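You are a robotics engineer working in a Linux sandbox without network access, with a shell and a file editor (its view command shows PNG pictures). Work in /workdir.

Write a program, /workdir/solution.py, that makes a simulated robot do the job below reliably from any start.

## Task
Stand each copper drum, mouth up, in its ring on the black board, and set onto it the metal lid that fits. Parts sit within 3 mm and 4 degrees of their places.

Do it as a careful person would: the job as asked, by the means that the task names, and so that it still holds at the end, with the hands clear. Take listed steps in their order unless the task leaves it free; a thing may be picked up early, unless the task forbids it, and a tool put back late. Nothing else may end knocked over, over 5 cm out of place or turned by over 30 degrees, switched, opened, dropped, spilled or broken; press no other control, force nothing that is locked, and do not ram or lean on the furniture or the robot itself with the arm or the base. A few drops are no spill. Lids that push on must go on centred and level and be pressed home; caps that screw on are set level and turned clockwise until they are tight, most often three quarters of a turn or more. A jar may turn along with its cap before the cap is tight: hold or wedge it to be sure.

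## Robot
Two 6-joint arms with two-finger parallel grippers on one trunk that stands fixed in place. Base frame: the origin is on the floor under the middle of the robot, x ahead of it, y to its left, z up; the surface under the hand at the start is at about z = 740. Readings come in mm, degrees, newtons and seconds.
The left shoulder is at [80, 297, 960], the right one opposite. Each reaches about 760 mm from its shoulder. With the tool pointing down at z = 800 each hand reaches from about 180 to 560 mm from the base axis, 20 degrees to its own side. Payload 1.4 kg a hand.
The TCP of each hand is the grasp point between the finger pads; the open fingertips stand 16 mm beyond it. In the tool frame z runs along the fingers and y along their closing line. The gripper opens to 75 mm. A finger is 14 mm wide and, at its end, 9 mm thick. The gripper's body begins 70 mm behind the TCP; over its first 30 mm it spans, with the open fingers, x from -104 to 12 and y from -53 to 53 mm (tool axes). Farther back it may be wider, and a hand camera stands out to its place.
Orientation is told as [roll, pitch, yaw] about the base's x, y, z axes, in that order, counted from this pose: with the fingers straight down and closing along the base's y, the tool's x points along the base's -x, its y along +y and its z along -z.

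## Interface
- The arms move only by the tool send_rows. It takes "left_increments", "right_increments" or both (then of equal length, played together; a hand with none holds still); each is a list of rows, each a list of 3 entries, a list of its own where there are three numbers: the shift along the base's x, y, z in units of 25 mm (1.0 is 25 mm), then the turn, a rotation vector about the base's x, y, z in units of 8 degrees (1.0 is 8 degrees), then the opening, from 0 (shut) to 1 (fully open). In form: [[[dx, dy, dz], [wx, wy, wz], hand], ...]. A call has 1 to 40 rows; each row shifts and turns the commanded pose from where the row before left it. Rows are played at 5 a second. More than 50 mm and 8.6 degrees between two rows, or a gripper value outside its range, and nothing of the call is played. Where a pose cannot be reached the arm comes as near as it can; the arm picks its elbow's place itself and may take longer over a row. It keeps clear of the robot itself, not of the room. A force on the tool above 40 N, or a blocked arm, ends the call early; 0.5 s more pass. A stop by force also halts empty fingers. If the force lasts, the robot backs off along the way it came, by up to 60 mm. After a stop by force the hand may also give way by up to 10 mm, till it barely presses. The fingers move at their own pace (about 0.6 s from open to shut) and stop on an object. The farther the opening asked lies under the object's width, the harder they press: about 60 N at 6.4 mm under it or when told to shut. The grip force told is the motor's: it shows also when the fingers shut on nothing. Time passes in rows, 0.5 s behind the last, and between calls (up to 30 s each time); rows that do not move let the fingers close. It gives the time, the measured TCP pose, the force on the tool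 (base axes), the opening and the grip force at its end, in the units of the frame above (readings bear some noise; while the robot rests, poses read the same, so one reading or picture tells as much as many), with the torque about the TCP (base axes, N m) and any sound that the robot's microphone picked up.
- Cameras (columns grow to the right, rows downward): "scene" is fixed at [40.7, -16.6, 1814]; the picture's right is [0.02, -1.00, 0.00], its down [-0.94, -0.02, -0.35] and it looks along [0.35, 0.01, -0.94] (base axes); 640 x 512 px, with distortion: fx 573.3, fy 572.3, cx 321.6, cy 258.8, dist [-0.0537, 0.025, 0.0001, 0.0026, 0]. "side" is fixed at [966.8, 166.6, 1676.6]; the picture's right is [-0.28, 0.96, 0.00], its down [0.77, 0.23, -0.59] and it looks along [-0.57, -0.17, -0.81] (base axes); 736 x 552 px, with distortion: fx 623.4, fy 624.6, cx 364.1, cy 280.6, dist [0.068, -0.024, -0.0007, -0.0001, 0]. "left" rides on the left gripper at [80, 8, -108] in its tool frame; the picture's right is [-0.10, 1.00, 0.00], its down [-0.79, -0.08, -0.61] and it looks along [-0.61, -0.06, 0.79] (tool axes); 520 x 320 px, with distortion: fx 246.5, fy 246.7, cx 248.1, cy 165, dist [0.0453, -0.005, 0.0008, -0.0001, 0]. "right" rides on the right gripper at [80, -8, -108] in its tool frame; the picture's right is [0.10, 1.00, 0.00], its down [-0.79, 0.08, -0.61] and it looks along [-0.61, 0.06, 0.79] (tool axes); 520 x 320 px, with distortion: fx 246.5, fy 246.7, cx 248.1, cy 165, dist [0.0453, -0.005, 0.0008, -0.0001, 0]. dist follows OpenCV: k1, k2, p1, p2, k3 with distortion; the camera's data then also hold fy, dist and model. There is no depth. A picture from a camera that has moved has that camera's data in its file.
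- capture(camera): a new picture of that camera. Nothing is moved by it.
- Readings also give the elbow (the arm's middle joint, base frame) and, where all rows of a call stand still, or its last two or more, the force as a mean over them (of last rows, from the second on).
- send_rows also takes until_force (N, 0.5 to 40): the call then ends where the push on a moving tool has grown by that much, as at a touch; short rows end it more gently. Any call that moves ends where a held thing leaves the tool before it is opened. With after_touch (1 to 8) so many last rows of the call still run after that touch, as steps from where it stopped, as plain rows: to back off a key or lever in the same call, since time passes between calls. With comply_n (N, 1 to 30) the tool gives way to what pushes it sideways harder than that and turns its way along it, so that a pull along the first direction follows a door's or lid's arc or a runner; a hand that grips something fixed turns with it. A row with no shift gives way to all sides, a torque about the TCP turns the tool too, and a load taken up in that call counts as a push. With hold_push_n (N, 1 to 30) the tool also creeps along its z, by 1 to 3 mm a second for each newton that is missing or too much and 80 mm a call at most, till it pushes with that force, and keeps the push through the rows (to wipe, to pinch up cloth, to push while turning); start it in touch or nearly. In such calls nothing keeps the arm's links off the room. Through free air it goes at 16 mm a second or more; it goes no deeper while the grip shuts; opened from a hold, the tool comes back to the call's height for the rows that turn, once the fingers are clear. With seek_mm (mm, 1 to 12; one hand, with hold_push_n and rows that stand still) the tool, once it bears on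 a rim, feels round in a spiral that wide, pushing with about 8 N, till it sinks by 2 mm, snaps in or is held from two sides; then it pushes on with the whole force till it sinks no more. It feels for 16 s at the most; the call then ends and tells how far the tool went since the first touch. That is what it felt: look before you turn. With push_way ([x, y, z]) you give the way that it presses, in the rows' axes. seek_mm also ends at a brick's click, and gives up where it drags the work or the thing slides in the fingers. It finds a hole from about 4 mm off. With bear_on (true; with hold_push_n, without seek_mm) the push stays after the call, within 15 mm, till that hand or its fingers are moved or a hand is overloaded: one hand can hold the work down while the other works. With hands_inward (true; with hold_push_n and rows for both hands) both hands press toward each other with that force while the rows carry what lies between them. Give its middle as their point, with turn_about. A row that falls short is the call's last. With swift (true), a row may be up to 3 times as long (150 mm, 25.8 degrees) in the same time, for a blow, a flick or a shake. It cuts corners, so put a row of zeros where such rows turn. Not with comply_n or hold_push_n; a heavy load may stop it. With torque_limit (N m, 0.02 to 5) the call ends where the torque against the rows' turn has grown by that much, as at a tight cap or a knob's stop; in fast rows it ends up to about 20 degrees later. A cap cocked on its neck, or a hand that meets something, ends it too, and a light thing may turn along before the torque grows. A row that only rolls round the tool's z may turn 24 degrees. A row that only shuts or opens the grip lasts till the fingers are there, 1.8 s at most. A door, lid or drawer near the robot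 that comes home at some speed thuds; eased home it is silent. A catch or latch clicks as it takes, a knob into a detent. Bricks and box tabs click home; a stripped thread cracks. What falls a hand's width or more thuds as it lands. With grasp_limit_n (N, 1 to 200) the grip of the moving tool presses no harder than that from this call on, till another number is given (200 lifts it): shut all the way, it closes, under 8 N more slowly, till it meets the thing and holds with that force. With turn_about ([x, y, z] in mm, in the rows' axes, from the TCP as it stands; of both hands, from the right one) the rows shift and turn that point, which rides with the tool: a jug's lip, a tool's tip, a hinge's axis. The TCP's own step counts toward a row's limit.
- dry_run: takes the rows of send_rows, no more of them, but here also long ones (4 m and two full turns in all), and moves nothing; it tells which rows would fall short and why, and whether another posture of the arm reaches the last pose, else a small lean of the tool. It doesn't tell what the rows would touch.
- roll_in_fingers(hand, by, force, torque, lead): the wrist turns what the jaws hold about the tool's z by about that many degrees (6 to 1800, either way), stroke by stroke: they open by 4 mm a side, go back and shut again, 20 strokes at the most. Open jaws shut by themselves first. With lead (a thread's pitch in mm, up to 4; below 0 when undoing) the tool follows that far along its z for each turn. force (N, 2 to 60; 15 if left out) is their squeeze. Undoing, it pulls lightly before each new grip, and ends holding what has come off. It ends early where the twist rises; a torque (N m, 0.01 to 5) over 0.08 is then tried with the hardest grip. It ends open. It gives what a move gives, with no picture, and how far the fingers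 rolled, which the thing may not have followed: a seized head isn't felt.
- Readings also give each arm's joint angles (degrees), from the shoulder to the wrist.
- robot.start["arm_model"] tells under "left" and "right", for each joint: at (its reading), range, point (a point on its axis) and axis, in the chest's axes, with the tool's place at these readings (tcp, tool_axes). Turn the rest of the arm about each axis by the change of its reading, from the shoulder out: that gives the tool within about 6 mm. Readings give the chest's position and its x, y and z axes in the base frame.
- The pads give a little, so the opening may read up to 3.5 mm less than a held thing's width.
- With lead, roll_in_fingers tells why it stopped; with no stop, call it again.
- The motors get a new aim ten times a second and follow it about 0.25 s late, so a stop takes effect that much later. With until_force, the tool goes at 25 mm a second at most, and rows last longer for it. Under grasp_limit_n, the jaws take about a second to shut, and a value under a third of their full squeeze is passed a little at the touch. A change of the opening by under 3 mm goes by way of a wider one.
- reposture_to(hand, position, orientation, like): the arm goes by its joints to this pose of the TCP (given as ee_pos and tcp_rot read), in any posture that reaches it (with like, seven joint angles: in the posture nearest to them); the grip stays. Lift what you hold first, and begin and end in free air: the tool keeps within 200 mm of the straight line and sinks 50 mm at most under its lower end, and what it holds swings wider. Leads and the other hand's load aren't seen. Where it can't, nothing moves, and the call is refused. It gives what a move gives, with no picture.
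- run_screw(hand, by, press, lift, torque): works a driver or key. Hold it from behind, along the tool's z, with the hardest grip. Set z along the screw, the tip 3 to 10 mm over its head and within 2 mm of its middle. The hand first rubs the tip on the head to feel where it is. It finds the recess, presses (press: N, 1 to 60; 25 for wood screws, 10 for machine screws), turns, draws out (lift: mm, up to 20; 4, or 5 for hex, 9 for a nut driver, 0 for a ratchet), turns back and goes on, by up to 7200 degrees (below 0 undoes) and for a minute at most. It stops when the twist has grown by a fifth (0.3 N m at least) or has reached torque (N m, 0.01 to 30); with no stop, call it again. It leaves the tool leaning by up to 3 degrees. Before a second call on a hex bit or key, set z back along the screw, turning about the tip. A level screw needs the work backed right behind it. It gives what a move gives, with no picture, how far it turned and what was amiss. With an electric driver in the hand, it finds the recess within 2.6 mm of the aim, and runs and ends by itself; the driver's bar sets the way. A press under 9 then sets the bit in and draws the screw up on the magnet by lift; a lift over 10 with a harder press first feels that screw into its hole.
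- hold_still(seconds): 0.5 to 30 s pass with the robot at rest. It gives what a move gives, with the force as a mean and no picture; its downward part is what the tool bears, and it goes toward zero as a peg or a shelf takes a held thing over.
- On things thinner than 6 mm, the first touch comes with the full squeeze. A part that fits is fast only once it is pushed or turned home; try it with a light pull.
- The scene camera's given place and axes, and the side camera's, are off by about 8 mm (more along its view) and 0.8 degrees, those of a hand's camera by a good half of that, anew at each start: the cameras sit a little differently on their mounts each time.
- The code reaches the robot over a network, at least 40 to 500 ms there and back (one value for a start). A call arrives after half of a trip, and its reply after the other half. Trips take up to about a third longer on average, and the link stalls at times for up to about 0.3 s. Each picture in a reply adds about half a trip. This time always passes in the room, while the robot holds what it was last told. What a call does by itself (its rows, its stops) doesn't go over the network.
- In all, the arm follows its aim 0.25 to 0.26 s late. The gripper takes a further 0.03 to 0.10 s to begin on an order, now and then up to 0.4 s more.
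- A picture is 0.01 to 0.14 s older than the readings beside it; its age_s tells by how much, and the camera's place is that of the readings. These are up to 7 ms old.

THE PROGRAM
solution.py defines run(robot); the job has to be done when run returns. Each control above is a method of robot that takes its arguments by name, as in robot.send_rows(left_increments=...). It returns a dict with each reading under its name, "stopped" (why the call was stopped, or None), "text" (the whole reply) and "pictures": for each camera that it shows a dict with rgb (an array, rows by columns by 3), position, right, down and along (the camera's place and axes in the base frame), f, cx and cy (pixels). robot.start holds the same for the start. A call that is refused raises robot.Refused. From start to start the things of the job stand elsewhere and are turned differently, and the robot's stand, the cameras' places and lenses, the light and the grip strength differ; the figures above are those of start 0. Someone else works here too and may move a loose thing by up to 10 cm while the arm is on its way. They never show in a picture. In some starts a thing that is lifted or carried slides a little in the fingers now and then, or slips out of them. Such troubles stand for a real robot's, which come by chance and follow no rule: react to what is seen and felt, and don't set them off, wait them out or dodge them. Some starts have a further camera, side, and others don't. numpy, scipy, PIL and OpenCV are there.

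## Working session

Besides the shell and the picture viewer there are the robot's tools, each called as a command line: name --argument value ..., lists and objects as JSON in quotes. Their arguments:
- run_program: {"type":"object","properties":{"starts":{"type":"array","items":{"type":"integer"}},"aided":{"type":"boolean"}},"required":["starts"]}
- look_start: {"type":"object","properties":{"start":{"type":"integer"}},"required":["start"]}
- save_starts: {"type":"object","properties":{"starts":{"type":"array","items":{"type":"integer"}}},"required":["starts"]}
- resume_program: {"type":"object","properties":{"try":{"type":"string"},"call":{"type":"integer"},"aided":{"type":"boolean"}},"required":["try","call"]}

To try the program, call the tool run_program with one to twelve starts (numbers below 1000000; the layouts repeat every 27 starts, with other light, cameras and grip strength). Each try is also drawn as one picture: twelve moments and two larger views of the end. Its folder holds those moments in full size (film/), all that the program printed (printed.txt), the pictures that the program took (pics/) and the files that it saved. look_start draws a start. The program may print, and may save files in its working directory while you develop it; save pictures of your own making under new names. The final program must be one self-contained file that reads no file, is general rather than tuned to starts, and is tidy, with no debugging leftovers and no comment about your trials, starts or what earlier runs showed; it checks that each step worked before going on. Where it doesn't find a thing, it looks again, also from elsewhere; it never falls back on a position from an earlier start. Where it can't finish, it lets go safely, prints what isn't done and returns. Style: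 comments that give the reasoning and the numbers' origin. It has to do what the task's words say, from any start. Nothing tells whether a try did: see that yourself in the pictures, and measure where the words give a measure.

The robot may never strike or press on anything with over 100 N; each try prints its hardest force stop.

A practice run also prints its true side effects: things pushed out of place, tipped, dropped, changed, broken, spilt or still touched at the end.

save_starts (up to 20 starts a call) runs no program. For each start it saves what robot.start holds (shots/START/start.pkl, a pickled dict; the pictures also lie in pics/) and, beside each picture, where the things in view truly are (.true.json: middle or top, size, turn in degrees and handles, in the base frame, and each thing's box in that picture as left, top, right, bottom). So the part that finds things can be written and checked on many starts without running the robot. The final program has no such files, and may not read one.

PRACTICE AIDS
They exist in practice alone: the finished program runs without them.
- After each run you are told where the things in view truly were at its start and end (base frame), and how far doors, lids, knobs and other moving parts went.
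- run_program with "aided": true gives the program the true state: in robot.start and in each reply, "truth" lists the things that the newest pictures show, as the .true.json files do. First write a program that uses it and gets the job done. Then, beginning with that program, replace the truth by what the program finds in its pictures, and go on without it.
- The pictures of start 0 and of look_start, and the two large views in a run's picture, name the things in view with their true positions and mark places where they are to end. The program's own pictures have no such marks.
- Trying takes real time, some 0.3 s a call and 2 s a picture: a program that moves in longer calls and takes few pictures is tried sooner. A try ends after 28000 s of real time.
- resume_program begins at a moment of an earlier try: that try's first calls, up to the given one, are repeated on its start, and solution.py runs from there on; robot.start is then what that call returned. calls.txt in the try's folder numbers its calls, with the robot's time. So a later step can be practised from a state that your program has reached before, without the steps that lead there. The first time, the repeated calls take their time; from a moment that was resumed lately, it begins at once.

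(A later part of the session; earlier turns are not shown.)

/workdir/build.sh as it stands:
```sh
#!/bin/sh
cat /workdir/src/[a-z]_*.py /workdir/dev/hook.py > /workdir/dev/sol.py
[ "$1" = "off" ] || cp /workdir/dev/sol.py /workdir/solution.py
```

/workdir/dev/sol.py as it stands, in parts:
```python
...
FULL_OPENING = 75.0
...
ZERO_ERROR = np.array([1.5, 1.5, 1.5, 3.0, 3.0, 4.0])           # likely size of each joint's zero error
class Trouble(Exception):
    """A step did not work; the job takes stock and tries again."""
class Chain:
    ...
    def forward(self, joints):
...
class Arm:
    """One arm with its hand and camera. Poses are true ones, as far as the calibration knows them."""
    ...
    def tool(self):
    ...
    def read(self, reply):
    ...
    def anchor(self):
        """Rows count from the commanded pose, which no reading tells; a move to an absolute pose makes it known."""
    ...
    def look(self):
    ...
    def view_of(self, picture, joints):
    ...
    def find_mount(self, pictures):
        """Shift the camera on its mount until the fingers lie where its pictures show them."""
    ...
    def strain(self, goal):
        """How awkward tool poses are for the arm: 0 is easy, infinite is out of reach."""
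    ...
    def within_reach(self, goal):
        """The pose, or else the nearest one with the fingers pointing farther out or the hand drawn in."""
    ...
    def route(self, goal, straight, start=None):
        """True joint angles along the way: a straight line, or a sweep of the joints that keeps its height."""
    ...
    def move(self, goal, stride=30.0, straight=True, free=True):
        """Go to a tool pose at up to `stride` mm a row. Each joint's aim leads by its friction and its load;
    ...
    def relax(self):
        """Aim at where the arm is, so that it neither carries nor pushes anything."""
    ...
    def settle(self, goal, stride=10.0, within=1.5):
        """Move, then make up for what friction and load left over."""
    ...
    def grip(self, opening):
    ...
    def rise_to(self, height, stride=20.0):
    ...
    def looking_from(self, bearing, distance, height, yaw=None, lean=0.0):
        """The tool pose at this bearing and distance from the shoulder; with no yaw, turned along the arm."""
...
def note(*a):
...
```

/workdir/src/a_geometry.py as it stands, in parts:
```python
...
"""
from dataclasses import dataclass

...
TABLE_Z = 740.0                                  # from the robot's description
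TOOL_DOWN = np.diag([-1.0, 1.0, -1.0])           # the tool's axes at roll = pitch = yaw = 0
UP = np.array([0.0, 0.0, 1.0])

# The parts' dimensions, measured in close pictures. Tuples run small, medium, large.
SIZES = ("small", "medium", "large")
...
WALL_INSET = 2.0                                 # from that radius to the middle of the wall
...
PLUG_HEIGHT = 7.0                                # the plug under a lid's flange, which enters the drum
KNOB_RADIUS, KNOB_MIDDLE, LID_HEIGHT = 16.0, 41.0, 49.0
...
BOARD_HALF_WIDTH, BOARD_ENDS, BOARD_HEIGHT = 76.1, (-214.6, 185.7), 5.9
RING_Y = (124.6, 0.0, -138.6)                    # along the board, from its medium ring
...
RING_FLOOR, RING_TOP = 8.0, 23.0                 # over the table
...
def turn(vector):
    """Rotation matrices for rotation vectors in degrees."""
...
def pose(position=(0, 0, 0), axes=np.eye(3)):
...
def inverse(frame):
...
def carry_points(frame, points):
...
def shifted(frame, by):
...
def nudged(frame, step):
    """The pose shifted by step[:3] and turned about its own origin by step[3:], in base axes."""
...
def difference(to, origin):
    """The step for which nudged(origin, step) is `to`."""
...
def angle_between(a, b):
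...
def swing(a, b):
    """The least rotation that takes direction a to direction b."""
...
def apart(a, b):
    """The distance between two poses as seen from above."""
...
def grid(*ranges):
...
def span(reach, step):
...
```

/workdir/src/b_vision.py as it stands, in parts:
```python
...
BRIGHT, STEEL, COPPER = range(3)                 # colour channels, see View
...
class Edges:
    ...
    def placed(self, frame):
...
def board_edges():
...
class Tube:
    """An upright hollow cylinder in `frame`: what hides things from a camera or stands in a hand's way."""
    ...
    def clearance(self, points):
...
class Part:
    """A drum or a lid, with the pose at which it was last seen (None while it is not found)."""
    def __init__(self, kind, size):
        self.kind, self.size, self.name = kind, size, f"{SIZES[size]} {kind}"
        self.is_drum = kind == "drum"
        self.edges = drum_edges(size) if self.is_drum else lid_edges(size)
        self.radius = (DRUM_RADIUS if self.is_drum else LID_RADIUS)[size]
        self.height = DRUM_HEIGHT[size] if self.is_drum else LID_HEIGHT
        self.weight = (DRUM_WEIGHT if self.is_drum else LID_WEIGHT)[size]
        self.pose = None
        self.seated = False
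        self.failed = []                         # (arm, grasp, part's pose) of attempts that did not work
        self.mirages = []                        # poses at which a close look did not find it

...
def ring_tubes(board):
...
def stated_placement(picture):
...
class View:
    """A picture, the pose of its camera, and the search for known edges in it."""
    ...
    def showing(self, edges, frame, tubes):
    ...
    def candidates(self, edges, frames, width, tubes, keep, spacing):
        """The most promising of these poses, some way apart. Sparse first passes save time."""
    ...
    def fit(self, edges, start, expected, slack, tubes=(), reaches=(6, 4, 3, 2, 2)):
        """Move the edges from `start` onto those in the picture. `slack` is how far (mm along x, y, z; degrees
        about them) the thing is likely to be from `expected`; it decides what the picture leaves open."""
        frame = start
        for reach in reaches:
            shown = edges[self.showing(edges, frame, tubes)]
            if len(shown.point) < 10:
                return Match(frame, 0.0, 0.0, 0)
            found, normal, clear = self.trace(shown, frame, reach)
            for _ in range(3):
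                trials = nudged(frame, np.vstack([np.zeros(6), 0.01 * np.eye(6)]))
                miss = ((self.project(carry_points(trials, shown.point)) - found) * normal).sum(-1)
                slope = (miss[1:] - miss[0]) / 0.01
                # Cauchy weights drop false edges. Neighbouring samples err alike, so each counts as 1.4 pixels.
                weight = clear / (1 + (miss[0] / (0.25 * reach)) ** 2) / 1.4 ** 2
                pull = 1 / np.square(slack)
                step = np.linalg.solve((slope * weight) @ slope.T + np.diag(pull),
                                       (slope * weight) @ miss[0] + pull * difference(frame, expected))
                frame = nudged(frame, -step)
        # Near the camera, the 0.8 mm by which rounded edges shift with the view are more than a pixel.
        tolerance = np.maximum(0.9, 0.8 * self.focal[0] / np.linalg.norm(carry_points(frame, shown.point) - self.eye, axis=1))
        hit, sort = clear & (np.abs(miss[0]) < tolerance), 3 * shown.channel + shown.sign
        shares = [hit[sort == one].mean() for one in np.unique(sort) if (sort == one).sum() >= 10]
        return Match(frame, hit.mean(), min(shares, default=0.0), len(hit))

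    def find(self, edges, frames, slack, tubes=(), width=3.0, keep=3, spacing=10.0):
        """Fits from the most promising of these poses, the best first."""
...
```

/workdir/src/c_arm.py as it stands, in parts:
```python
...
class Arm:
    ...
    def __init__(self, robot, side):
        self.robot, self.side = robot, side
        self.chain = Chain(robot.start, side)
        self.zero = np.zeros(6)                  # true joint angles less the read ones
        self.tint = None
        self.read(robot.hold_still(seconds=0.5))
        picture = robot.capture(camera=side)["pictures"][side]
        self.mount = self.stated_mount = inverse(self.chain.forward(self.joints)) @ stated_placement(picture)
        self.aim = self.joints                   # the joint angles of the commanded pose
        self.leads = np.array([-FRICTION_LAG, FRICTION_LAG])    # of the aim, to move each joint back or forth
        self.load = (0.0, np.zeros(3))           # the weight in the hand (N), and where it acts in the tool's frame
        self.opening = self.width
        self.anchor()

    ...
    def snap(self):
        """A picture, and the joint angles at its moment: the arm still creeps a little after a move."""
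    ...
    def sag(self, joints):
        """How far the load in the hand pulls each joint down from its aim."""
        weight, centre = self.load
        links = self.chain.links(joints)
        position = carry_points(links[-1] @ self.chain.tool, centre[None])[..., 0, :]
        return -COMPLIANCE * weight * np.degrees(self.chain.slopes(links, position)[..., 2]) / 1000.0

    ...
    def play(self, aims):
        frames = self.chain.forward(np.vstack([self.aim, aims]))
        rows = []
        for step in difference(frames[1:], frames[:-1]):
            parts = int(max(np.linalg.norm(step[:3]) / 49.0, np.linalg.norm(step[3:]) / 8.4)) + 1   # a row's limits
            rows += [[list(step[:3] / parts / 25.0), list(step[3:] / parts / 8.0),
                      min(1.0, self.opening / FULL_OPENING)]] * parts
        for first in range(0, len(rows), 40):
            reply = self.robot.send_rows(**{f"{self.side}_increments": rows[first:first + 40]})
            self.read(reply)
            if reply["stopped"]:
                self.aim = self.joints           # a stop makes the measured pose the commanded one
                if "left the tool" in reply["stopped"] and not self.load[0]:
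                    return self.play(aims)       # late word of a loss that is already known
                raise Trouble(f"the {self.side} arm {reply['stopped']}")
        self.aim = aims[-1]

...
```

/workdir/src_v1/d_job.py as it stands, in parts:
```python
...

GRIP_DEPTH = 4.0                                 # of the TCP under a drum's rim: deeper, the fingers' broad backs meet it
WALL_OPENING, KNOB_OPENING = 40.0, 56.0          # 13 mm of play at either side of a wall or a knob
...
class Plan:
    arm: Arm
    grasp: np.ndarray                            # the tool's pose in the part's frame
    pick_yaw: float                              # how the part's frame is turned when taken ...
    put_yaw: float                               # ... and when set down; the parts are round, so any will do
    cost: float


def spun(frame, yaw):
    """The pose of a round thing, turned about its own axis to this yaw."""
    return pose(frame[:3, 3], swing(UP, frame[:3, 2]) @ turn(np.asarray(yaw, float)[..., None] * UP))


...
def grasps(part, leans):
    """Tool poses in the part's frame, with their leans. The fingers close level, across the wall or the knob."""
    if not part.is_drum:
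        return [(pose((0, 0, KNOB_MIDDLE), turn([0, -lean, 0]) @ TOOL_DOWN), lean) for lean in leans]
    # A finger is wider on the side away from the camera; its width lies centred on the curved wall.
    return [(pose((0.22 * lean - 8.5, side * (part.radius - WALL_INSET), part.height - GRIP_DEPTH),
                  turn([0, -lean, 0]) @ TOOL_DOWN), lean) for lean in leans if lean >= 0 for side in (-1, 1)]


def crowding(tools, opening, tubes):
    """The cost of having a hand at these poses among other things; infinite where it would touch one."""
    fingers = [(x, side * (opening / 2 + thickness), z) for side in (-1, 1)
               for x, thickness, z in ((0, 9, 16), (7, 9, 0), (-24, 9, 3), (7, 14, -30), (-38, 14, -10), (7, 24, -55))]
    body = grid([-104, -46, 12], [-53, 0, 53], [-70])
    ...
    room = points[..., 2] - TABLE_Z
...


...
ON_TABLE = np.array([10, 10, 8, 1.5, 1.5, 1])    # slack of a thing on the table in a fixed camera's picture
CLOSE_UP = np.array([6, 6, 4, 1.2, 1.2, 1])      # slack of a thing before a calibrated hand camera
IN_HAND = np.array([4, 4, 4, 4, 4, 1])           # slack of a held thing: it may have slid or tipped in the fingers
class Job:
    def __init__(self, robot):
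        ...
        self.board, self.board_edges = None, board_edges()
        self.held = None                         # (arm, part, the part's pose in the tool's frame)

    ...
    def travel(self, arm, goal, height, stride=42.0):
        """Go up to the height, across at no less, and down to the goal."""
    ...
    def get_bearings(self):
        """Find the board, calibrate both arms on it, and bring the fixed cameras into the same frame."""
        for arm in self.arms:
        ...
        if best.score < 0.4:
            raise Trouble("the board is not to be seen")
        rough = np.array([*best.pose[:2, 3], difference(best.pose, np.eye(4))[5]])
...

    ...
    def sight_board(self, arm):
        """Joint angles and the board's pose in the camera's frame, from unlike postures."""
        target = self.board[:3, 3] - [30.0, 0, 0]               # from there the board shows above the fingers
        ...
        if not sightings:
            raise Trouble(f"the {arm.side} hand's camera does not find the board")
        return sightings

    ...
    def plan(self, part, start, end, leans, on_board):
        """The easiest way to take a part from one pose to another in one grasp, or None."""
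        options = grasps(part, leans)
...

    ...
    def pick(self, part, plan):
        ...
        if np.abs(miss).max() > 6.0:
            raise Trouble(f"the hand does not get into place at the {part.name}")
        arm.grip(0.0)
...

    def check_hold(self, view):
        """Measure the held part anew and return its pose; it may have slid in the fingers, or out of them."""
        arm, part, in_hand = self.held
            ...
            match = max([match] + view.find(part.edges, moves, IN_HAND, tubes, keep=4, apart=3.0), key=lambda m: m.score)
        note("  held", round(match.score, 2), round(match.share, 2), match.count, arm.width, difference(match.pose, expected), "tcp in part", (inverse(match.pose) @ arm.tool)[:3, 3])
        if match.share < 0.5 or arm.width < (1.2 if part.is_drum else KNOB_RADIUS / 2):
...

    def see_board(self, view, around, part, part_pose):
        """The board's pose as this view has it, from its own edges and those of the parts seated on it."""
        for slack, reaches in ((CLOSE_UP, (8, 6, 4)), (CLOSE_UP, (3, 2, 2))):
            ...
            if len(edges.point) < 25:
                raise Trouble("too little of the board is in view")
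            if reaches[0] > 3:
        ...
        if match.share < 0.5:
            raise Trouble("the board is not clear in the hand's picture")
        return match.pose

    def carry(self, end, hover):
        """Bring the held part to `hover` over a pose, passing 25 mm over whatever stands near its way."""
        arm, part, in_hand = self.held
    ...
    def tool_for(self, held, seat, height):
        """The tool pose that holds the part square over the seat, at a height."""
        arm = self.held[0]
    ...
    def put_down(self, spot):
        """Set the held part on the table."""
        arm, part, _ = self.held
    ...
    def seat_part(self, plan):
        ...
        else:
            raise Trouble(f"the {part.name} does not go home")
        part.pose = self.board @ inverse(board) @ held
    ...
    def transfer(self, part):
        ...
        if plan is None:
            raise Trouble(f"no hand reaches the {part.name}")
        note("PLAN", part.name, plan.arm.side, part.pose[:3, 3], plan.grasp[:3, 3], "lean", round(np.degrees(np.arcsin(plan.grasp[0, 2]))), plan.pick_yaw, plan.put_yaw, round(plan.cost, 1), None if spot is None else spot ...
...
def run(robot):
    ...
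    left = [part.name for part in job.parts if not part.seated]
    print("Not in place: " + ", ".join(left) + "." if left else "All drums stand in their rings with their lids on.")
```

```bash
cd /workdir && cat > src/d_scene.py <<'E'

# ---------------------------------------------------------------- what is where

FOUND = 0.62                                     # the least score of a true match; false ones stay under it
CLEAR_HEIGHT = TABLE_Z + 165.0                   # a TCP here has its fingertips 30 mm over the tallest lidded drum
BENCH = (200.0, 800.0, -800.0, 620.0)            # the stretch in x and y in which things are looked for
# Slack (mm along x, y, z; degrees about them) of a thing ...
ON_TABLE = np.array([10, 10, 8, 1.5, 1.5, 1])    # that stands level, seen from afar
ASKEW = np.array([12, 12, 15, 8, 8, 1])          # that lies anyhow on other things
CLOSE_UP = np.array([6, 6, 4, 1.2, 1.2, 1])      # that stands level before a calibrated hand camera
IN_HAND = np.array([4, 4, 4, 4, 4, 1])           # that may have slid or tipped in the fingers


def bench_spots(step):
    return grid(np.arange(*BENCH[:2], step), np.arange(*BENCH[2:], step), [TABLE_Z])


def park(arm):
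    """Draw the arm back to its own side, out of the other arm's and the fixed cameras' way."""
    goal = arm.looking_from(72.0 * np.sign(arm.chain.foot[1]), 250.0, 1000.0)
    if np.linalg.norm(goal[:3, 3] - arm.tool[:3, 3]) > 40.0:
        arm.rise_to(CLEAR_HEIGHT)
        arm.opening = FULL_OPENING
        arm.move(goal, 42.0, straight=False)
        arm.anchor()


class Scene:
    """The board and the parts as they were last seen, and the means of seeing them."""

    def __init__(self, robot, arms):
        self.robot, self.arms = robot, arms
        self.drums = [Part("drum", size) for size in range(3)]
        self.lids = [Part("lid", size) for size in range(3)]
        self.parts = self.drums + self.lids[::-1]               # the larger lids go first, so none can fall into a drum
        self.board, self.board_edges = None, board_edges()
        self.corrections = {name: np.eye(4) for name in ("scene", "side") if name in robot.start["pictures"]}

    def seat(self, part):
        """Where a part belongs, in the board's frame. A lid shares out the play between its drum and the ring."""
        ring = pose((0, RING_Y[part.size], RING_FLOOR))
        if part.is_drum:
            return ring
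        drum = self.drums[part.size]
        off_centre = (inverse(self.board @ ring) @ drum.pose)[:2, 3]
        return ring @ pose((*(0.6 * off_centre), drum.height - PLUG_HEIGHT))

    def tubes(self, *without):
        return ring_tubes(self.board) + [tube for part in self.parts if part not in without for tube in part.tubes()]

    def obstacles(self, part):
        """The other things as solids, but for a ring or drum that the part itself lies in."""
        return [tube if apart(tube.frame, part.pose) < tube.inner else Tube(tube.frame, 0, tube.outer, tube.foot, tube.top)
                for tube in self.tubes(part)]

    def room(self, spots, *without):
        """How far spots on the table are from the board and from the parts."""
        local = carry_points(inverse(self.board), spots)[:, :2] - [0, np.mean(BOARD_ENDS)]
        room = np.linalg.norm(np.maximum(np.abs(local) - [BOARD_HALF_WIDTH, np.ptp(BOARD_ENDS) / 2], 0), axis=1)
        for part in self.parts:
            if part not in without and part.pose is not None:
                room = np.minimum(room, apart(pose(spots), part.pose) - part.radius)
        return room

    # ---- the cameras

    def fixed_view(self, name):
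        picture = self.robot.capture(camera=name)["pictures"][name]
        return View(picture, self.corrections[name] @ stated_placement(picture))

    def hand_views(self):
        """Views of the whole bench from the hands, for what the fixed cameras do not show."""
        for arm in self.arms:
            for bearing in (45.0, 5.0, -35.0):
                arm.travel(arm.looking_from(bearing * np.sign(arm.chain.foot[1]), 340.0, 990.0, lean=8.0), CLEAR_HEIGHT)
                yield arm.look()
            park(arm)

    def match_board(self, view, frames):
        """The board in the picture of an uncalibrated hand camera, from the best of these poses."""
        return max((view.fit(self.board_edges, start, start, [25, 25, 25, 4, 4, 4], ring_tubes(start), (12, 9, 6, 4, 3, 2, 2))
                    for start in view.candidates(self.board_edges, frames, 4.0, (), 6, 8.0)), key=lambda match: match.score)

    def sight_board(self, arm):
        """Joint angles and the board's pose in the camera's frame, from unlike postures."""
        sightings, inward = [], -np.sign(arm.chain.foot[1])
        for short in (30.0, 80.0):                              # short of the board, it shows clear of the fingers
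            target = self.board[:3, 3] - [short, 0, 0]
            bearing, distance = arm.chain.bearing(target), np.linalg.norm(target[:2] - arm.chain.foot)
            stations = [(bearing - 12 * inward, min(distance, 330), 1010, 25 * inward, 0),
                        (bearing, min(distance, 400), 965, 0, -6),
                        (bearing + 4 * inward, min(distance - 40, 440), 930, bearing - 10 * inward, 12),
                        (bearing - 4 * inward, min(distance + 30, 430), CLEAR_HEIGHT, -15 * inward, 0)]
            shots = []
            for way, far, height, yaw, lean in stations:
                arm.move(arm.looking_from(way, max(far, 235.0), height, yaw, lean), 42.0, straight=False)
                shots.append(arm.snap())
            park(arm)
            arm.find_mount([picture for picture, _ in shots])
            arm.tint = arm.view_of(*shots[0]).tint
            for picture, joints in shots:
                view = arm.view_of(picture, joints)
                # Uncalibrated, the camera may point 9 degrees amiss: try the board turned about the camera.
                turns = pose(view.eye, turn(grid(span(9, 1), span(9, 1), span(9, 1.5)))) @ pose(-view.eye)
                match = self.match_board(view, turns @ self.board)
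                note("  board", round(match.score, 2), match.count, difference(match.pose, self.board))
                if match.score > FOUND:
                    sightings.append((joints, inverse(view.placement) @ match.pose))
            if len(sightings) >= 2:
                return sightings
        raise Trouble(f"the {arm.side} hand's camera does not find the board")

    def get_bearings(self):
        """Find the board, calibrate both arms on it, and bring the fixed cameras into the same frame."""
        spots = grid(np.arange(230, 620, 6), np.arange(-480, 400, 6), span(12, 4))     # it lies along the bench's edge
        frames = pose(np.c_[spots[:, :2], np.full(len(spots), TABLE_Z)], turn(spots[:, 2:] * UP))
        seen = {name: self.fixed_view(name).find(self.board_edges, frames, [20, 20, 10, 0.8, 0.8, 5], width=4.0)[0]
                for name in self.corrections}
        seen = {name: match for name, match in seen.items() if match.score > 0.4}
        best = max(seen.values() or [self.match_board(view, frames) for view in self.hand_views()], key=lambda m: m.score)
        if best.score <= 0.4:
            raise Trouble("the board is not to be seen")
        rough = np.array([*best.pose[:2, 3], difference(best.pose, np.eye(4))[5]])
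        self.board = pose((*rough[:2], TABLE_Z), turn(rough[2] * UP))
        sightings = [(index, *sighting) for index, arm in enumerate(self.arms) for sighting in self.sight_board(arm)]

        def misfit(unknown):
            board, zeros = pose((*unknown[:2], TABLE_Z), turn(unknown[2] * UP)), unknown[3:].reshape(2, 6)
            # Weights: the fixed camera's stated error, and about 2 mm and 0.4 degrees of play in an arm.
            terms = [(unknown[:3] - rough) / [14, 14, 1], (zeros / ZERO_ERROR).ravel()]
            for index, joints, from_camera in sightings:
                arm = self.arms[index]
                seen_at = arm.chain.forward(joints + zeros[index]) @ arm.mount @ from_camera
                terms.append(difference(seen_at, board) / [2, 2, 2, 0.4, 0.4, 0.4])
            return np.concatenate(terms)

        solved = least_squares(misfit, np.r_[rough, np.zeros(12)], loss="soft_l1", f_scale=2.0).x
        self.board = pose((*solved[:2], TABLE_Z), turn(solved[2] * UP))
        for arm, zero in zip(self.arms, solved[3:].reshape(2, 6)):
            arm.zero = zero
        self.corrections = {name: self.board @ inverse(match.pose) for name, match in seen.items()}
        note("calibrated", solved, misfit(solved)[15:].reshape(-1, 6).std(0), *[m.score for m in seen.values()])

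    # ---- from afar

    def outlooks(self):
        """Views to search, the cheapest first, each with whether to try things lying askew in it."""
        views = []
        for name in self.corrections:
            views.append(self.fixed_view(name))
            yield views[-1], False
        for view in views:
            yield view, True
        for view in self.hand_views():
            yield view, False
            yield view, True

    def credit(self, part, match):
        """A match's score, less a tenth for each time that a close look found nothing there."""
        return match.score - 0.1 * sum(apart(match.pose, mirage) < 15.0 for mirage in part.mirages)

    def confirms(self, view, part):
        if part.pose is None:
            return False
        match = view.fit(part.edges, part.pose, part.pose, ON_TABLE, self.tubes(part))
        note("  confirm", part.name, round(match.score, 2), difference(match.pose, part.pose))
        return self.credit(part, match) > FOUND and apart(match.pose, part.pose) < (5.0 if part.seated else 15.0)

    def search(self, view, part, doubted, askew):
        """Matches of a part that stands on the table, or else of one that has landed on other things."""
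        spots, tubes = bench_spots(4.0), self.tubes(*doubted)
        free = self.room(spots, *doubted) > part.radius - 12.0              # a rim or flange may overhang the board
        if not askew:
            matches = view.find(part.edges, pose(spots[free]), ON_TABLE, tubes, keep=4)
            return [replace(match, pose=pose((*match.pose[:2, 3], TABLE_Z))) for match in matches]
        spots = spots[self.room(spots, *doubted) < part.radius]
        spots = np.vstack([spots + height * UP for height in (12.0, 55.0)])     # on the board, or on a drum
        step = 7.0 if part.is_drum else 10.0                                # a deep drum's look changes faster with tilt
        tilts = grid(span(4 * step, step), span(4 * step, step), [0])
        slants, matches = np.linalg.norm(tilts, axis=1), []
        for level in range(5):
            for tilt in tilts[np.rint(slants / step) == level]:
                matches += view.find(part.edges, pose(spots, turn(tilt)), ASKEW, tubes, keep=2)
            if max(self.credit(part, match) for match in matches) > 0.8:
                break
        return matches

    def survey(self):
        """With the arms parked, confirm each part where it was last seen, or else find it."""
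        doubted = list(self.parts)

        def sure():
            return [part for part in self.parts if part not in doubted and part.pose is not None]

        def covered(part):
            """A seated drum does not show under a lid, but neither can it have left."""
            return part.is_drum and part.seated and any(
                not other.is_drum and apart(other.pose, part.pose) < part.radius for other in sure())

        for view, askew in self.outlooks():
            for part in self.lids + self.drums:
                if part in doubted and (covered(part) or self.confirms(view, part)):
                    doubted.remove(part)
            offers = [(self.credit(part, match), part, match.pose)
                      for part in doubted for match in self.search(view, part, doubted, askew)]
            for credit, part, place in sorted(offers, key=lambda offer: -offer[0]):
                # Two matches of one kind at one place are the same thing, and the better one has it.
                taken = any(np.linalg.norm(other.pose[:3, 3] - place[:3, 3]) < 40.0 and not (askew and other.seated)
                            for other in sure())
                if part in doubted and credit > FOUND and not taken and not covered(part):
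                    part.pose, part.seated = place, False
                    doubted.remove(part)
                    note("  found", part.name, round(credit, 2), place[:3, 3], angle_between(place[:3, 2], UP))
            doubted = [part for part in doubted if not covered(part)]
            if not doubted:
                break
        for part in doubted:
            part.pose, part.seated = None, False
        for arm in self.arms:
            park(arm)

    # ---- close up

    def see(self, view, part, around, slack):
        """A part within about 15 mm and 12 degrees of a pose. Of two like matches the nearer is the true one."""
        def merit(match):
            step = difference(match.pose, around)
            return match.score - 0.002 * np.linalg.norm(step[:3]) - 0.008 * np.linalg.norm(step[3:5])

        tubes = self.tubes(part)
        matches = [view.fit(part.edges, around, around, slack, tubes)]
        for tilt, enough in ((0, 0.8), (12, 0.65)):
            if max(map(merit, matches)) < enough:
                steps = grid(span(15, 3), span(15, 3), span(10, 5), span(tilt, 6), span(tilt, 6), [0])
                matches += view.find(part.edges, nudged(around, steps), slack, tubes, keep=4, spacing=4.0)
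        return max(matches, key=merit)

    def see_board(self, view, around, part, part_pose):
        """The board's pose as this view has it, from its own edges and those of the parts seated on it."""
        others = [other for other in self.parts if other is not part and other.pose is not None]
        for reaches in ((8, 6, 4), (3, 2, 2)):
            shift = around @ inverse(self.board)
            solids = {other: other.tubes(shift @ other.pose) for other in others}
            common = ring_tubes(around) + part.tubes(part_pose)
            edges = self.board_edges[view.showing(self.board_edges, around, common + sum(solids.values(), []))]
            for other in others:
                if other.seated:
                    tubes = common + sum((solids[one] for one in others if one is not other), [])
                    own = (other.edges.channel != COPPER) & view.showing(other.edges, shift @ other.pose, tubes)
                    edges += other.edges[own].placed(inverse(self.board) @ other.pose)
            if len(edges.point) < 25:
                raise Trouble("too little of the board is in view")
            if reaches[0] > 3:
                around = view.candidates(edges, shifted(around, grid(span(10, 2), span(10, 2), span(6, 3))), 3.0, (), 1, 0)[0]
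            match = view.fit(edges, around, pose(around[:3, 3], self.board[:3, :3]), CLOSE_UP, reaches=reaches)
            around = match.pose
        note("  board", round(match.share, 2), match.count, difference(match.pose, self.board))
        if match.share < 0.5:
            raise Trouble("the board is not clear in the hand's picture")
        return match.pose

    def inspect(self, arm, part, board):
        """Measure a part against its seat: it must be within 2.5 mm and 2.5 degrees, a margin under the task's."""
        view, seat = arm.look(), self.seat(part)
        match = self.see(view, part, board @ inverse(self.board) @ part.pose, IN_HAND)
        if match.share < 0.55:
            part.mirages.append(part.pose)
            part.pose = None
            raise Trouble(f"the {part.name} is not to be seen at its seat")
        board = self.see_board(view, board, part, match.pose)
        part.pose = self.board @ inverse(board) @ match.pose
        offset = inverse(self.board @ seat) @ part.pose
        tilt = angle_between(offset[:3, 2], UP)
        note("  INSPECT", part.name, round(match.score, 2), offset[:3, 3], round(tilt, 1), "at", (self.board @ seat)[:3, 3])
        part.seated = max(np.hypot(*offset[:2, 3]), offset[2, 3], tilt) < 2.5
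        if part.seated:
            part.pose = self.board @ seat @ pose((*offset[:2, 3], 0))
E
rm src/d_job.py; cat > src/e_job.py <<'E'

# ---------------------------------------------------------------- choosing grasps

GRIP_DEPTH = 4.0                                 # of the TCP under a drum's rim: deeper, the fingers' broad backs meet it
WALL_OPENING, KNOB_OPENING = 40.0, 56.0          # 12 mm or more of play at either side of a wall or a knob
APPROACH = 60.0                                  # a part is first looked at from this far back along the fingers
LEANS = (0, 8, -8, 14, -14, 20, -20, 25, 30, 35, 40, 45, 50)    # of the fingers, about their closing line
EASY_LEANS = LEANS[:7]                           # leaning more, the camera sees too little of the seat
PLINTH_FRONT, PLINTH_HALF_WIDTH = 195.0, 420.0   # the plate that carries the arms, with 25 mm to spare


@dataclass
class Plan:
    arm: Arm
    grasp: np.ndarray                            # the tool's pose in the part's frame
    pick_yaw: float                              # how the part's frame is turned when taken ...
    put_yaw: float                               # ... and when set down; the parts are round, so any will do
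    end: np.ndarray                              # where it is set down
    cost: float


def spun(frame, yaw):
    """The pose of a round thing, turned about its own axis to this yaw."""
    return pose(frame[:3, 3], swing(UP, frame[:3, 2]) @ turn(np.asarray(yaw, float)[..., None] * UP))


def backed(tool, distance):
    return tool @ pose((0, 0, -distance))


def working_opening(part):
    return WALL_OPENING if part.is_drum else KNOB_OPENING


def grasps(part, leans):
    """Tool poses in the part's frame, with their leans. The fingers close level, across the wall or the knob."""
    if not part.is_drum:
        return [(pose((0, 0, KNOB_MIDDLE), turn([0, -lean, 0]) @ TOOL_DOWN), lean) for lean in leans]
    # A finger is wider on the side away from the camera; its width lies centred on the curved wall.
    return [(pose((0.22 * lean - 8.5, side * (part.radius - WALL_INSET), part.height - GRIP_DEPTH),
                  turn([0, -lean, 0]) @ TOOL_DOWN), lean) for lean in leans if lean >= 0 for side in (-1, 1)]


def crowding(tools, opening, tubes):
    """The cost of having a hand at these poses among other things; infinite where it would touch one."""
    fingers = [(x, side * (opening / 2 + thickness), z) for side in (-1, 1)
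               for x, thickness, z in ((0, 9, 16), (7, 9, 0), (-24, 9, 3), (7, 14, -30), (-38, 14, -10), (7, 24, -55))]
    body = grid([-104, -46, 12], [-53, 0, 53], [-70])
    camera = grid([65, 105], [-28, 0, 28], [-88, -128])         # a box round the camera's stated place
    points = carry_points(tools, np.vstack([fingers, body, camera]))
    room = points[..., 2] - TABLE_Z
    for tube in tubes:
        room = np.minimum(room, tube.clearance(points))
    on_plinth = (points[..., 0] < PLINTH_FRONT) & (np.abs(points[..., 1]) < PLINTH_HALF_WIDTH) & (points[..., 2] < 930)
    room = np.where(on_plinth, 0, room).min(-1)
    return np.where(room > 2.0, np.maximum(0, 16.0 - room) ** 2 / 8.0, np.inf)


def awkwardness(arm, part, tools, tubes):
    """The cost of taking or leaving a part with the tool at these poses, with the way in and the lift."""
    cost = crowding(tools, working_opening(part), tubes) + arm.strain(tools)
    cost += 0.25 * (arm.strain(shifted(tools, 40.0 * UP)) + arm.strain(backed(tools, APPROACH)))
    for tried_arm, tried in part.tried:                         # what did not work is not simply repeated
        cost += 10.0 * (tried_arm is arm) * (np.linalg.norm(difference(tools, tried), axis=-1) < 25.0)
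    return cost


def plan_move(scene, part, start, end, leans, to_seat):
    """The easiest way to take a part from one pose to another in one grasp, or None."""
    options = grasps(part, leans)
    frames, yaws = np.array([grasp for grasp, _ in options]), np.arange(-180, 180, 10.0)
    tubes, best = scene.obstacles(part), None
    lean_cost = np.array([lean ** 2 / 40.0 for _, lean in options])
    for arm in scene.arms:
        taking, leaving = (awkwardness(arm, part, spun(place, yaws)[None] @ frames[:, None], tubes)
                           + (((yaws - arm.chain.bearing(place[:3, 3]) + 180) % 360 - 180) / 70.0) ** 2
                           for place in (start, end))
        if to_seat:
            # The camera sees widest to its sides: turned square to the board, it sees the other rings.
            leaving += (np.maximum(0, np.abs(yaws) - 10) / 12.0) ** 2
        total = taking.min(1) + leaving.min(1) + lean_cost
        index = total.argmin()
        if np.isfinite(total[index]) and (best is None or total[index] < best.cost):
            best = Plan(arm, frames[index], yaws[taking[index].argmin()], yaws[leaving[index].argmin()], end, total[index])
    return best


def free_spots(scene, part):
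    """Spots beyond or beside the board, well within the arms' reach, where the part has 15 mm of room."""
    spots = grid(np.arange(320, 570, 15), np.arange(-560, 460, 15), [TABLE_Z])
    return spots[(scene.room(spots, part) > part.radius + 15.0) & (spots[:, 0] > scene.board[0, 3])]


def plan_relay(scene, part, seat):
    """For a part that no one grasp brings home: a move to a free spot from which it can be seated, or None."""
    spots = pose(free_spots(scene, part))
    far = [np.linalg.norm(spots[:, :2, 3] - min((arm.chain.foot for arm in scene.arms),
                                                key=lambda foot: np.linalg.norm(place[:2, 3] - foot)), axis=1)
           for place in (seat, part.pose)]
    # An upright hand reaches about 440 mm from its shoulder with ease, a leaning one 560.
    rim = part.radius if part.is_drum else 0.0
    awkward = np.maximum(0, far[0] - rim - 440) + 0.5 * np.maximum(0, far[1] - 560) + 0.1 * apart(spots, part.pose)
    tried = [part.pose]
    for spot in spots[np.argsort(awkward)]:
        if len(tried) < 10 and all(apart(spot, other) > 45.0 for other in tried):
            tried.append(spot)
            plan = (plan_move(scene, part, spot, seat, EASY_LEANS, True)
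                    and plan_move(scene, part, part.pose, spot, LEANS, False))
            if plan:
                return plan
    return None


# ---------------------------------------------------------------- the job

PATIENCE = 10                                    # attempts at one part before it is left


class Job:
    def __init__(self, robot):
        self.robot = robot
        self.arms = [Arm(robot, side) for side in ("left", "right")]
        self.scene = Scene(robot, self.arms)
        self.held = None                         # (arm, part, the part's pose in the tool's frame)

    def pick(self, part, plan):
        """From the approach, steer the fingers round the part by sight, shut them and lift it a little."""
        arm, start, back = plan.arm, spun(part.pose, plan.pick_yaw), APPROACH
        slack = CLOSE_UP if part.pose[2, 3] < TABLE_Z + 1.0 else IN_HAND
        for looks in range(8):
            match = self.scene.see(arm.look(), part, start, slack)
            note("  see", part.name, round(match.score, 2), round(match.share, 2), match.count, difference(match.pose, start))
            if match.share < 0.55:
                part.mirages.append(part.pose)
                part.pose = None
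                raise Trouble(f"the {part.name} is not where it was seen")
            steady = looks > 0 and apart(match.pose, start) < 4.0
            start = spun(match.pose, plan.pick_yaw)
            grasp = start @ plan.grasp
            miss = (inverse(grasp) @ arm.tool)[:3, 3]
            note("  miss", miss)
            if np.abs(miss).max() < 2.0 + 0.3 * looks:
                break
            if not np.isfinite(awkwardness(arm, part, grasp, self.scene.obstacles(part))):
                part.pose = shifted(part.pose, (start - part.pose)[:3, 3] * [1, 1, 0])
                raise Trouble(f"the {part.name} stands where this grasp does not fit")
            # 28 mm back, the fingertips are still over the part. They go on only when two looks agree.
            back = 0.0 if steady or back == 0.0 else 28.0
            arm.opening = working_opening(part)
            arm.settle(backed(grasp, back), within=2.0)
        else:
            raise Trouble(f"the hand does not get into place at the {part.name}")
        self.held = (arm, part, inverse(arm.tool) @ start)
        arm.grip(0.0)
        note("  shut", arm.width)
        if not self.gripping():
            raise Trouble(f"the fingers shut on nothing at the {part.name}")
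        arm.load = (part.weight, carry_points(self.held[2], 0.4 * part.height * UP[None])[0])
        arm.move(arm.within_reach(shifted(arm.tool, 30.0 * UP)), 10.0)
        self.check_hold(arm.look())

    def gripping(self):
        """Shut on nothing, the jaws read under 0.3 mm; on a drum's wall 2.7 or more, on a knob about 31."""
        arm, part, _ = self.held
        return arm.width > (1.2 if part.is_drum else KNOB_RADIUS / 2)

    def check_hold(self, view):
        """Measure the held part anew and return its pose; it may have slid in the fingers, or out of them."""
        arm, part, in_hand = self.held
        match = self.scene.see(view, part, arm.tool @ in_hand, IN_HAND)
        note("  held", round(match.score, 2), round(match.share, 2), match.count, arm.width, difference(match.pose, arm.tool @ in_hand), "tcp in part", (inverse(match.pose) @ arm.tool)[:3, 3])
        if match.share < 0.5 or not self.gripping():
            raise Trouble(f"the {part.name} is not to be seen in the hand")
        self.held = (arm, part, inverse(arm.tool) @ match.pose)
        return match.pose

    def carry(self, end, hover):
        """Bring the held part to `hover` over a pose, passing 25 mm over whatever stands near its way."""
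        arm, part, in_hand = self.held
        goal = arm.within_reach(shifted(end, hover * UP) @ inverse(in_hand))
        track = arm.chain.forward(arm.route(goal, False) + arm.zero) @ in_hand
        tops = [tube.frame[2, 3] + tube.top for tube in self.scene.tubes(part)
                if apart(track, tube.frame).min() < tube.outer + part.radius + 30.0]
        above_underside = (arm.tool - arm.tool @ in_hand)[2, 3]
        arm.travel(goal, max(tops + [TABLE_Z + BOARD_HEIGHT]) + 25.0 + above_underside, 30.0)

    def tool_for(self, held, seat, height):
        """The tool pose that holds the part square over the seat, at a height."""
        wanted = pose(seat[:3, 3] + height * seat[:3, 2], swing(held[:3, 2], seat[:3, 2]) @ held[:3, :3])
        return wanted @ inverse(held) @ self.held[0].tool

    def lower(self):
        """Let the held part down until something bears it: the soft arm then stays 6 mm short, pressing some 5 N."""
        arm = self.held[0]
        goal = arm.tool
        while arm.tool[2, 3] < goal[2, 3] + 6.0 and goal[2, 3] > TABLE_Z + 20.0:
            goal = shifted(goal, -4.0 * UP)
            arm.move(goal, 4.0, free=False)

    def let_go(self, opening):
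        arm = self.held[0]
        self.held = None
        arm.relax()
        arm.grip(opening)
        arm.move(arm.within_reach(backed(arm.tool, 40.0)), 10.0)

    def put_down(self, spot):
        """Set the held part on the table."""
        arm, part, _ = self.held
        self.carry(spot, 25.0)
        arm.settle(self.tool_for(self.check_hold(arm.look()), spot, 3.0), 8.0, within=3.0, free=False)
        self.lower()
        part.pose = pose(spot[:3, 3])
        self.let_go(working_opening(part))

    def seat_part(self, plan):
        """Line the held part up over its seat, lower it, and let go once it is seen to be home and centred."""
        arm, part, _ = self.held
        seat, board = self.scene.seat(part), self.scene.board
        # A ring is a funnel that opens 4 mm wider than the wall; a lid's plug has about half that play.
        depth, hover, play = (RING_TOP - RING_FLOOR, 24.0, 2.0) if part.is_drum else (PLUG_HEIGHT, 11.0, 1.0)
        self.carry(spun(plan.end, plan.put_yaw), hover + 22.0)
        height = hover
        for looks in range(16):
            view = arm.look()
            held = self.check_hold(view)
            board = self.scene.see_board(view, board, part, held)
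            offset = (inverse(board @ seat) @ held)[:3, 3]
            aside, tilt = np.hypot(*offset[:2]), angle_between(held[:3, 2], board[:3, 2])
            note("  OFFSET", offset, round(tilt, 1), "height", height)
            leeway = 0.12 * looks                # the arm's friction sets a limit to how well it can do
            centred = aside < 1.0 + leeway
            if height < 0 and offset[2] < 2.0 and centred:
                break
            if offset[2] < depth - 2.0:
                ready, waiting = centred, 3.0
            else:
                ready, waiting = aside < play + leeway and tilt < 2.0 + leeway and offset[2] < hover + 6.0, hover
            if ready:
                height = -3.0 - 3.0 * leeway     # under the seat, so that the soft arm presses lightly
                arm.move(self.tool_for(held, board @ seat, height), 5.0, free=False)
            else:
                height = waiting
                arm.settle(self.tool_for(held, board @ seat, height), 8.0, 0.8 * play, free=height == hover)
        else:
            raise Trouble(f"the {part.name} does not go home")
        part.pose = self.scene.board @ inverse(board) @ held
        self.let_go(18.0 if part.is_drum else 44.0)             # 6 mm a side: the next drum is close
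        self.scene.inspect(arm, part, board)

    def transfer(self, part):
        """One attempt to bring a part to its seat, or to a spot from which that can be done."""
        seat = self.scene.board @ self.scene.seat(part)
        plan = plan_move(self.scene, part, part.pose, seat, EASY_LEANS, True) or plan_relay(self.scene, part, seat)
        if plan is None:
            raise Trouble(f"no hand reaches the {part.name}")
        arm, grasp = plan.arm, spun(part.pose, plan.pick_yaw) @ plan.grasp
        note("PLAN", part.name, arm.side, part.pose[:3, 3], plan.grasp[:3, 3], "lean", round(np.degrees(np.arcsin(plan.grasp[0, 2]))), plan.pick_yaw, plan.put_yaw, round(plan.cost, 1), plan.end[:3, 3], plan.end is seat)
        part.tried.append((arm, grasp))
        arm.travel(backed(grasp, APPROACH), CLEAR_HEIGHT)
        if np.linalg.norm(part.pose[:3, 3] - seat[:3, 3]) < 10.0:           # it may have fallen right into its place
            self.scene.inspect(arm, part, self.scene.board)
            if part.seated:
                return
        self.pick(part, plan)
        if plan.end is seat:
            self.seat_part(plan)
        else:
            self.put_down(spun(plan.end, plan.put_yaw))

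    def free_hand(self):
        """After a trouble: set down on the table what the hand still holds, and open it."""
        arm, part, in_hand = self.held
        if self.gripping():
            held = arm.tool @ in_hand
            spots = pose(free_spots(self.scene, part), swing(held[:3, 2], UP) @ held[:3, :3])
            cost = awkwardness(arm, part, spots @ inverse(in_hand), self.scene.obstacles(part)) + 0.1 * apart(spots, held)
            if np.isfinite(cost).any() and self.attempt(self.put_down, spots[cost.argmin()]):
                return
        if self.held and self.gripping():
            self.attempt(self.lower)
        part.pose = None
        if self.held:
            self.let_go(working_opening(part))

    def attempt(self, step, *arguments):
        try:
            step(*arguments)
            return True
        except (Trouble, self.robot.Refused) as trouble:
            print(f"A step did not work: {trouble}.")
            return False

    def clear_away(self):
        """Leave both hands empty and parked, whatever went before."""
        if self.held:
            self.attempt(self.free_hand)
        for arm in self.arms:
            if not any(self.attempt(park, arm) for _ in range(3)):
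                raise Trouble(f"the {arm.side} arm does not get clear")

    def next_part(self):
        """The drums, then their lids; but first whatever has landed on top of other things."""
        waiting = [part for part in self.scene.parts
                   if not part.seated and part.pose is not None and part.attempts < PATIENCE
                   and (part.is_drum or self.scene.drums[part.size].seated)]
        return max(waiting, key=lambda part: max(part.pose[2, 3], TABLE_Z + 3.0), default=None)

    def work(self):
        self.clear_away()
        self.scene.get_bearings()
        while True:
            self.scene.survey()
            part = self.next_part()
            if part is None:
                return
            part.attempts += 1
            self.attempt(self.transfer, part)
            self.clear_away()


def run(robot):
    job = Job(robot)
    if not job.attempt(job.work):
        job.attempt(job.clear_away)
    left = [part.name for part in job.scene.parts if not part.seated]
    print("Not in place: " + ", ".join(left) + "." if left else "All drums stand in their rings with their lids on.")
E
python3 - <<'E'
def sub(path, old, new, count=1):
    s = open(path).read(); assert s.count(old) >= 1, (path, old); open(path, 'w').write(s.replace(old, new, count))
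sub('/workdir/src/a_geometry.py', "from dataclasses import dataclass", "from dataclasses import dataclass, replace")
sub('/workdir/src/b_vision.py', "        self.failed = []                         # (arm, grasp, part's pose) of attempts that did not work\n", "        self.attempts = 0\n        self.tried = []                          # (arm, tool pose) of the grasps that were tried on it\n")
E
./build.sh && python3 -m pyflakes dev/sol.py 2>/dev/null; OMP_NUM_THREADS=1 python3 -c "
import sys; sys.path.insert(0,'dev'); import sol; print('ok')"
```

```text
ok
```

```bash
cd /workdir && cat > dev/ed.py <<'E'
def sub(path, old, new, count=1):
    path = '/workdir/src/' + path; s = open(path).read(); assert s.count(old) >= 1, (path, old); open(path, 'w').write(s.replace(old, new, count))
E
PYTHONPATH=dev python3 - <<'E'
from ed import sub
sub('c_arm.py', '''                if "left the tool" in reply["stopped"] and not self.load[0]:
                    return self.play(aims)       # late word of a loss that is already known
''', '''                if "left the tool" in reply["stopped"]:
                    if self.load is None:
                        return self.play(aims)   # late word of a loss that is already known
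                    self.load = None
''')
sub('c_arm.py', "        self.load = (0.0, np.zeros(3))           # the weight in the hand (N), and where it acts in the tool's frame", "        self.load = None                         # the weight in the hand (N), and where it acts in the tool's frame")
sub('c_arm.py', "        self.load = (0.0, np.zeros(3))\n", "        self.load = None\n")
sub('c_arm.py', "weight, centre = self.load\n", "weight, centre = self.load or (0.0, np.zeros(3))\n")
sub('e_job.py', '''        if not self.gripping():
            raise Trouble(f"the fingers shut on nothing at the {part.name}")
        arm.load = (part.weight, carry_points(self.held[2], 0.4 * part.height * UP[None])[0])
''', '''        arm.load = (part.weight, carry_points(self.held[2], 0.4 * part.height * UP[None])[0])
        if not self.gripping():
            raise Trouble(f"the fingers shut on nothing at the {part.name}")
''')
sub('e_job.py', "return arm.width > (1.2", "return arm.load is not None and arm.width > (1.2")
sub('e_job.py', '''        self.held = None
        arm.relax()
        arm.grip(opening)
''', '''        arm.relax()
        arm.grip(opening)
        self.held = None
''')
sub('e_job.py', '''        if self.held:
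            self.attempt(self.free_hand)
        for arm in self.arms:
''', '''        for _ in range(3):
            if self.held:
                self.attempt(self.free_hand)
        for arm in self.arms:
''')
sub('d_scene.py', '''            for credit, part, place in sorted(offers, key=lambda offer: -offer[0]):
                # Two matches of one kind at one place are the same thing, and the better one has it.
                taken = any(np.linalg.norm(other.pose[:3, 3] - place[:3, 3]) < 40.0 and not (askew and other.seated)
                            for other in sure())
                if part in doubted and credit > FOUND and not taken and not covered(part):
                    part.pose, part.seated = place, False
''', '''            taken = []                           # two matches at one place are one thing, and the better one has it
            for credit, part, place in sorted(offers, key=lambda offer: -offer[0]):
                if part in doubted and credit > FOUND and not covered(part) and all(apart(place, one) > 40.0 for one in taken):
                    part.pose, part.seated = place, False
                    taken.append(place)
''')
E
./build.sh
```

```text
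(no output)
```

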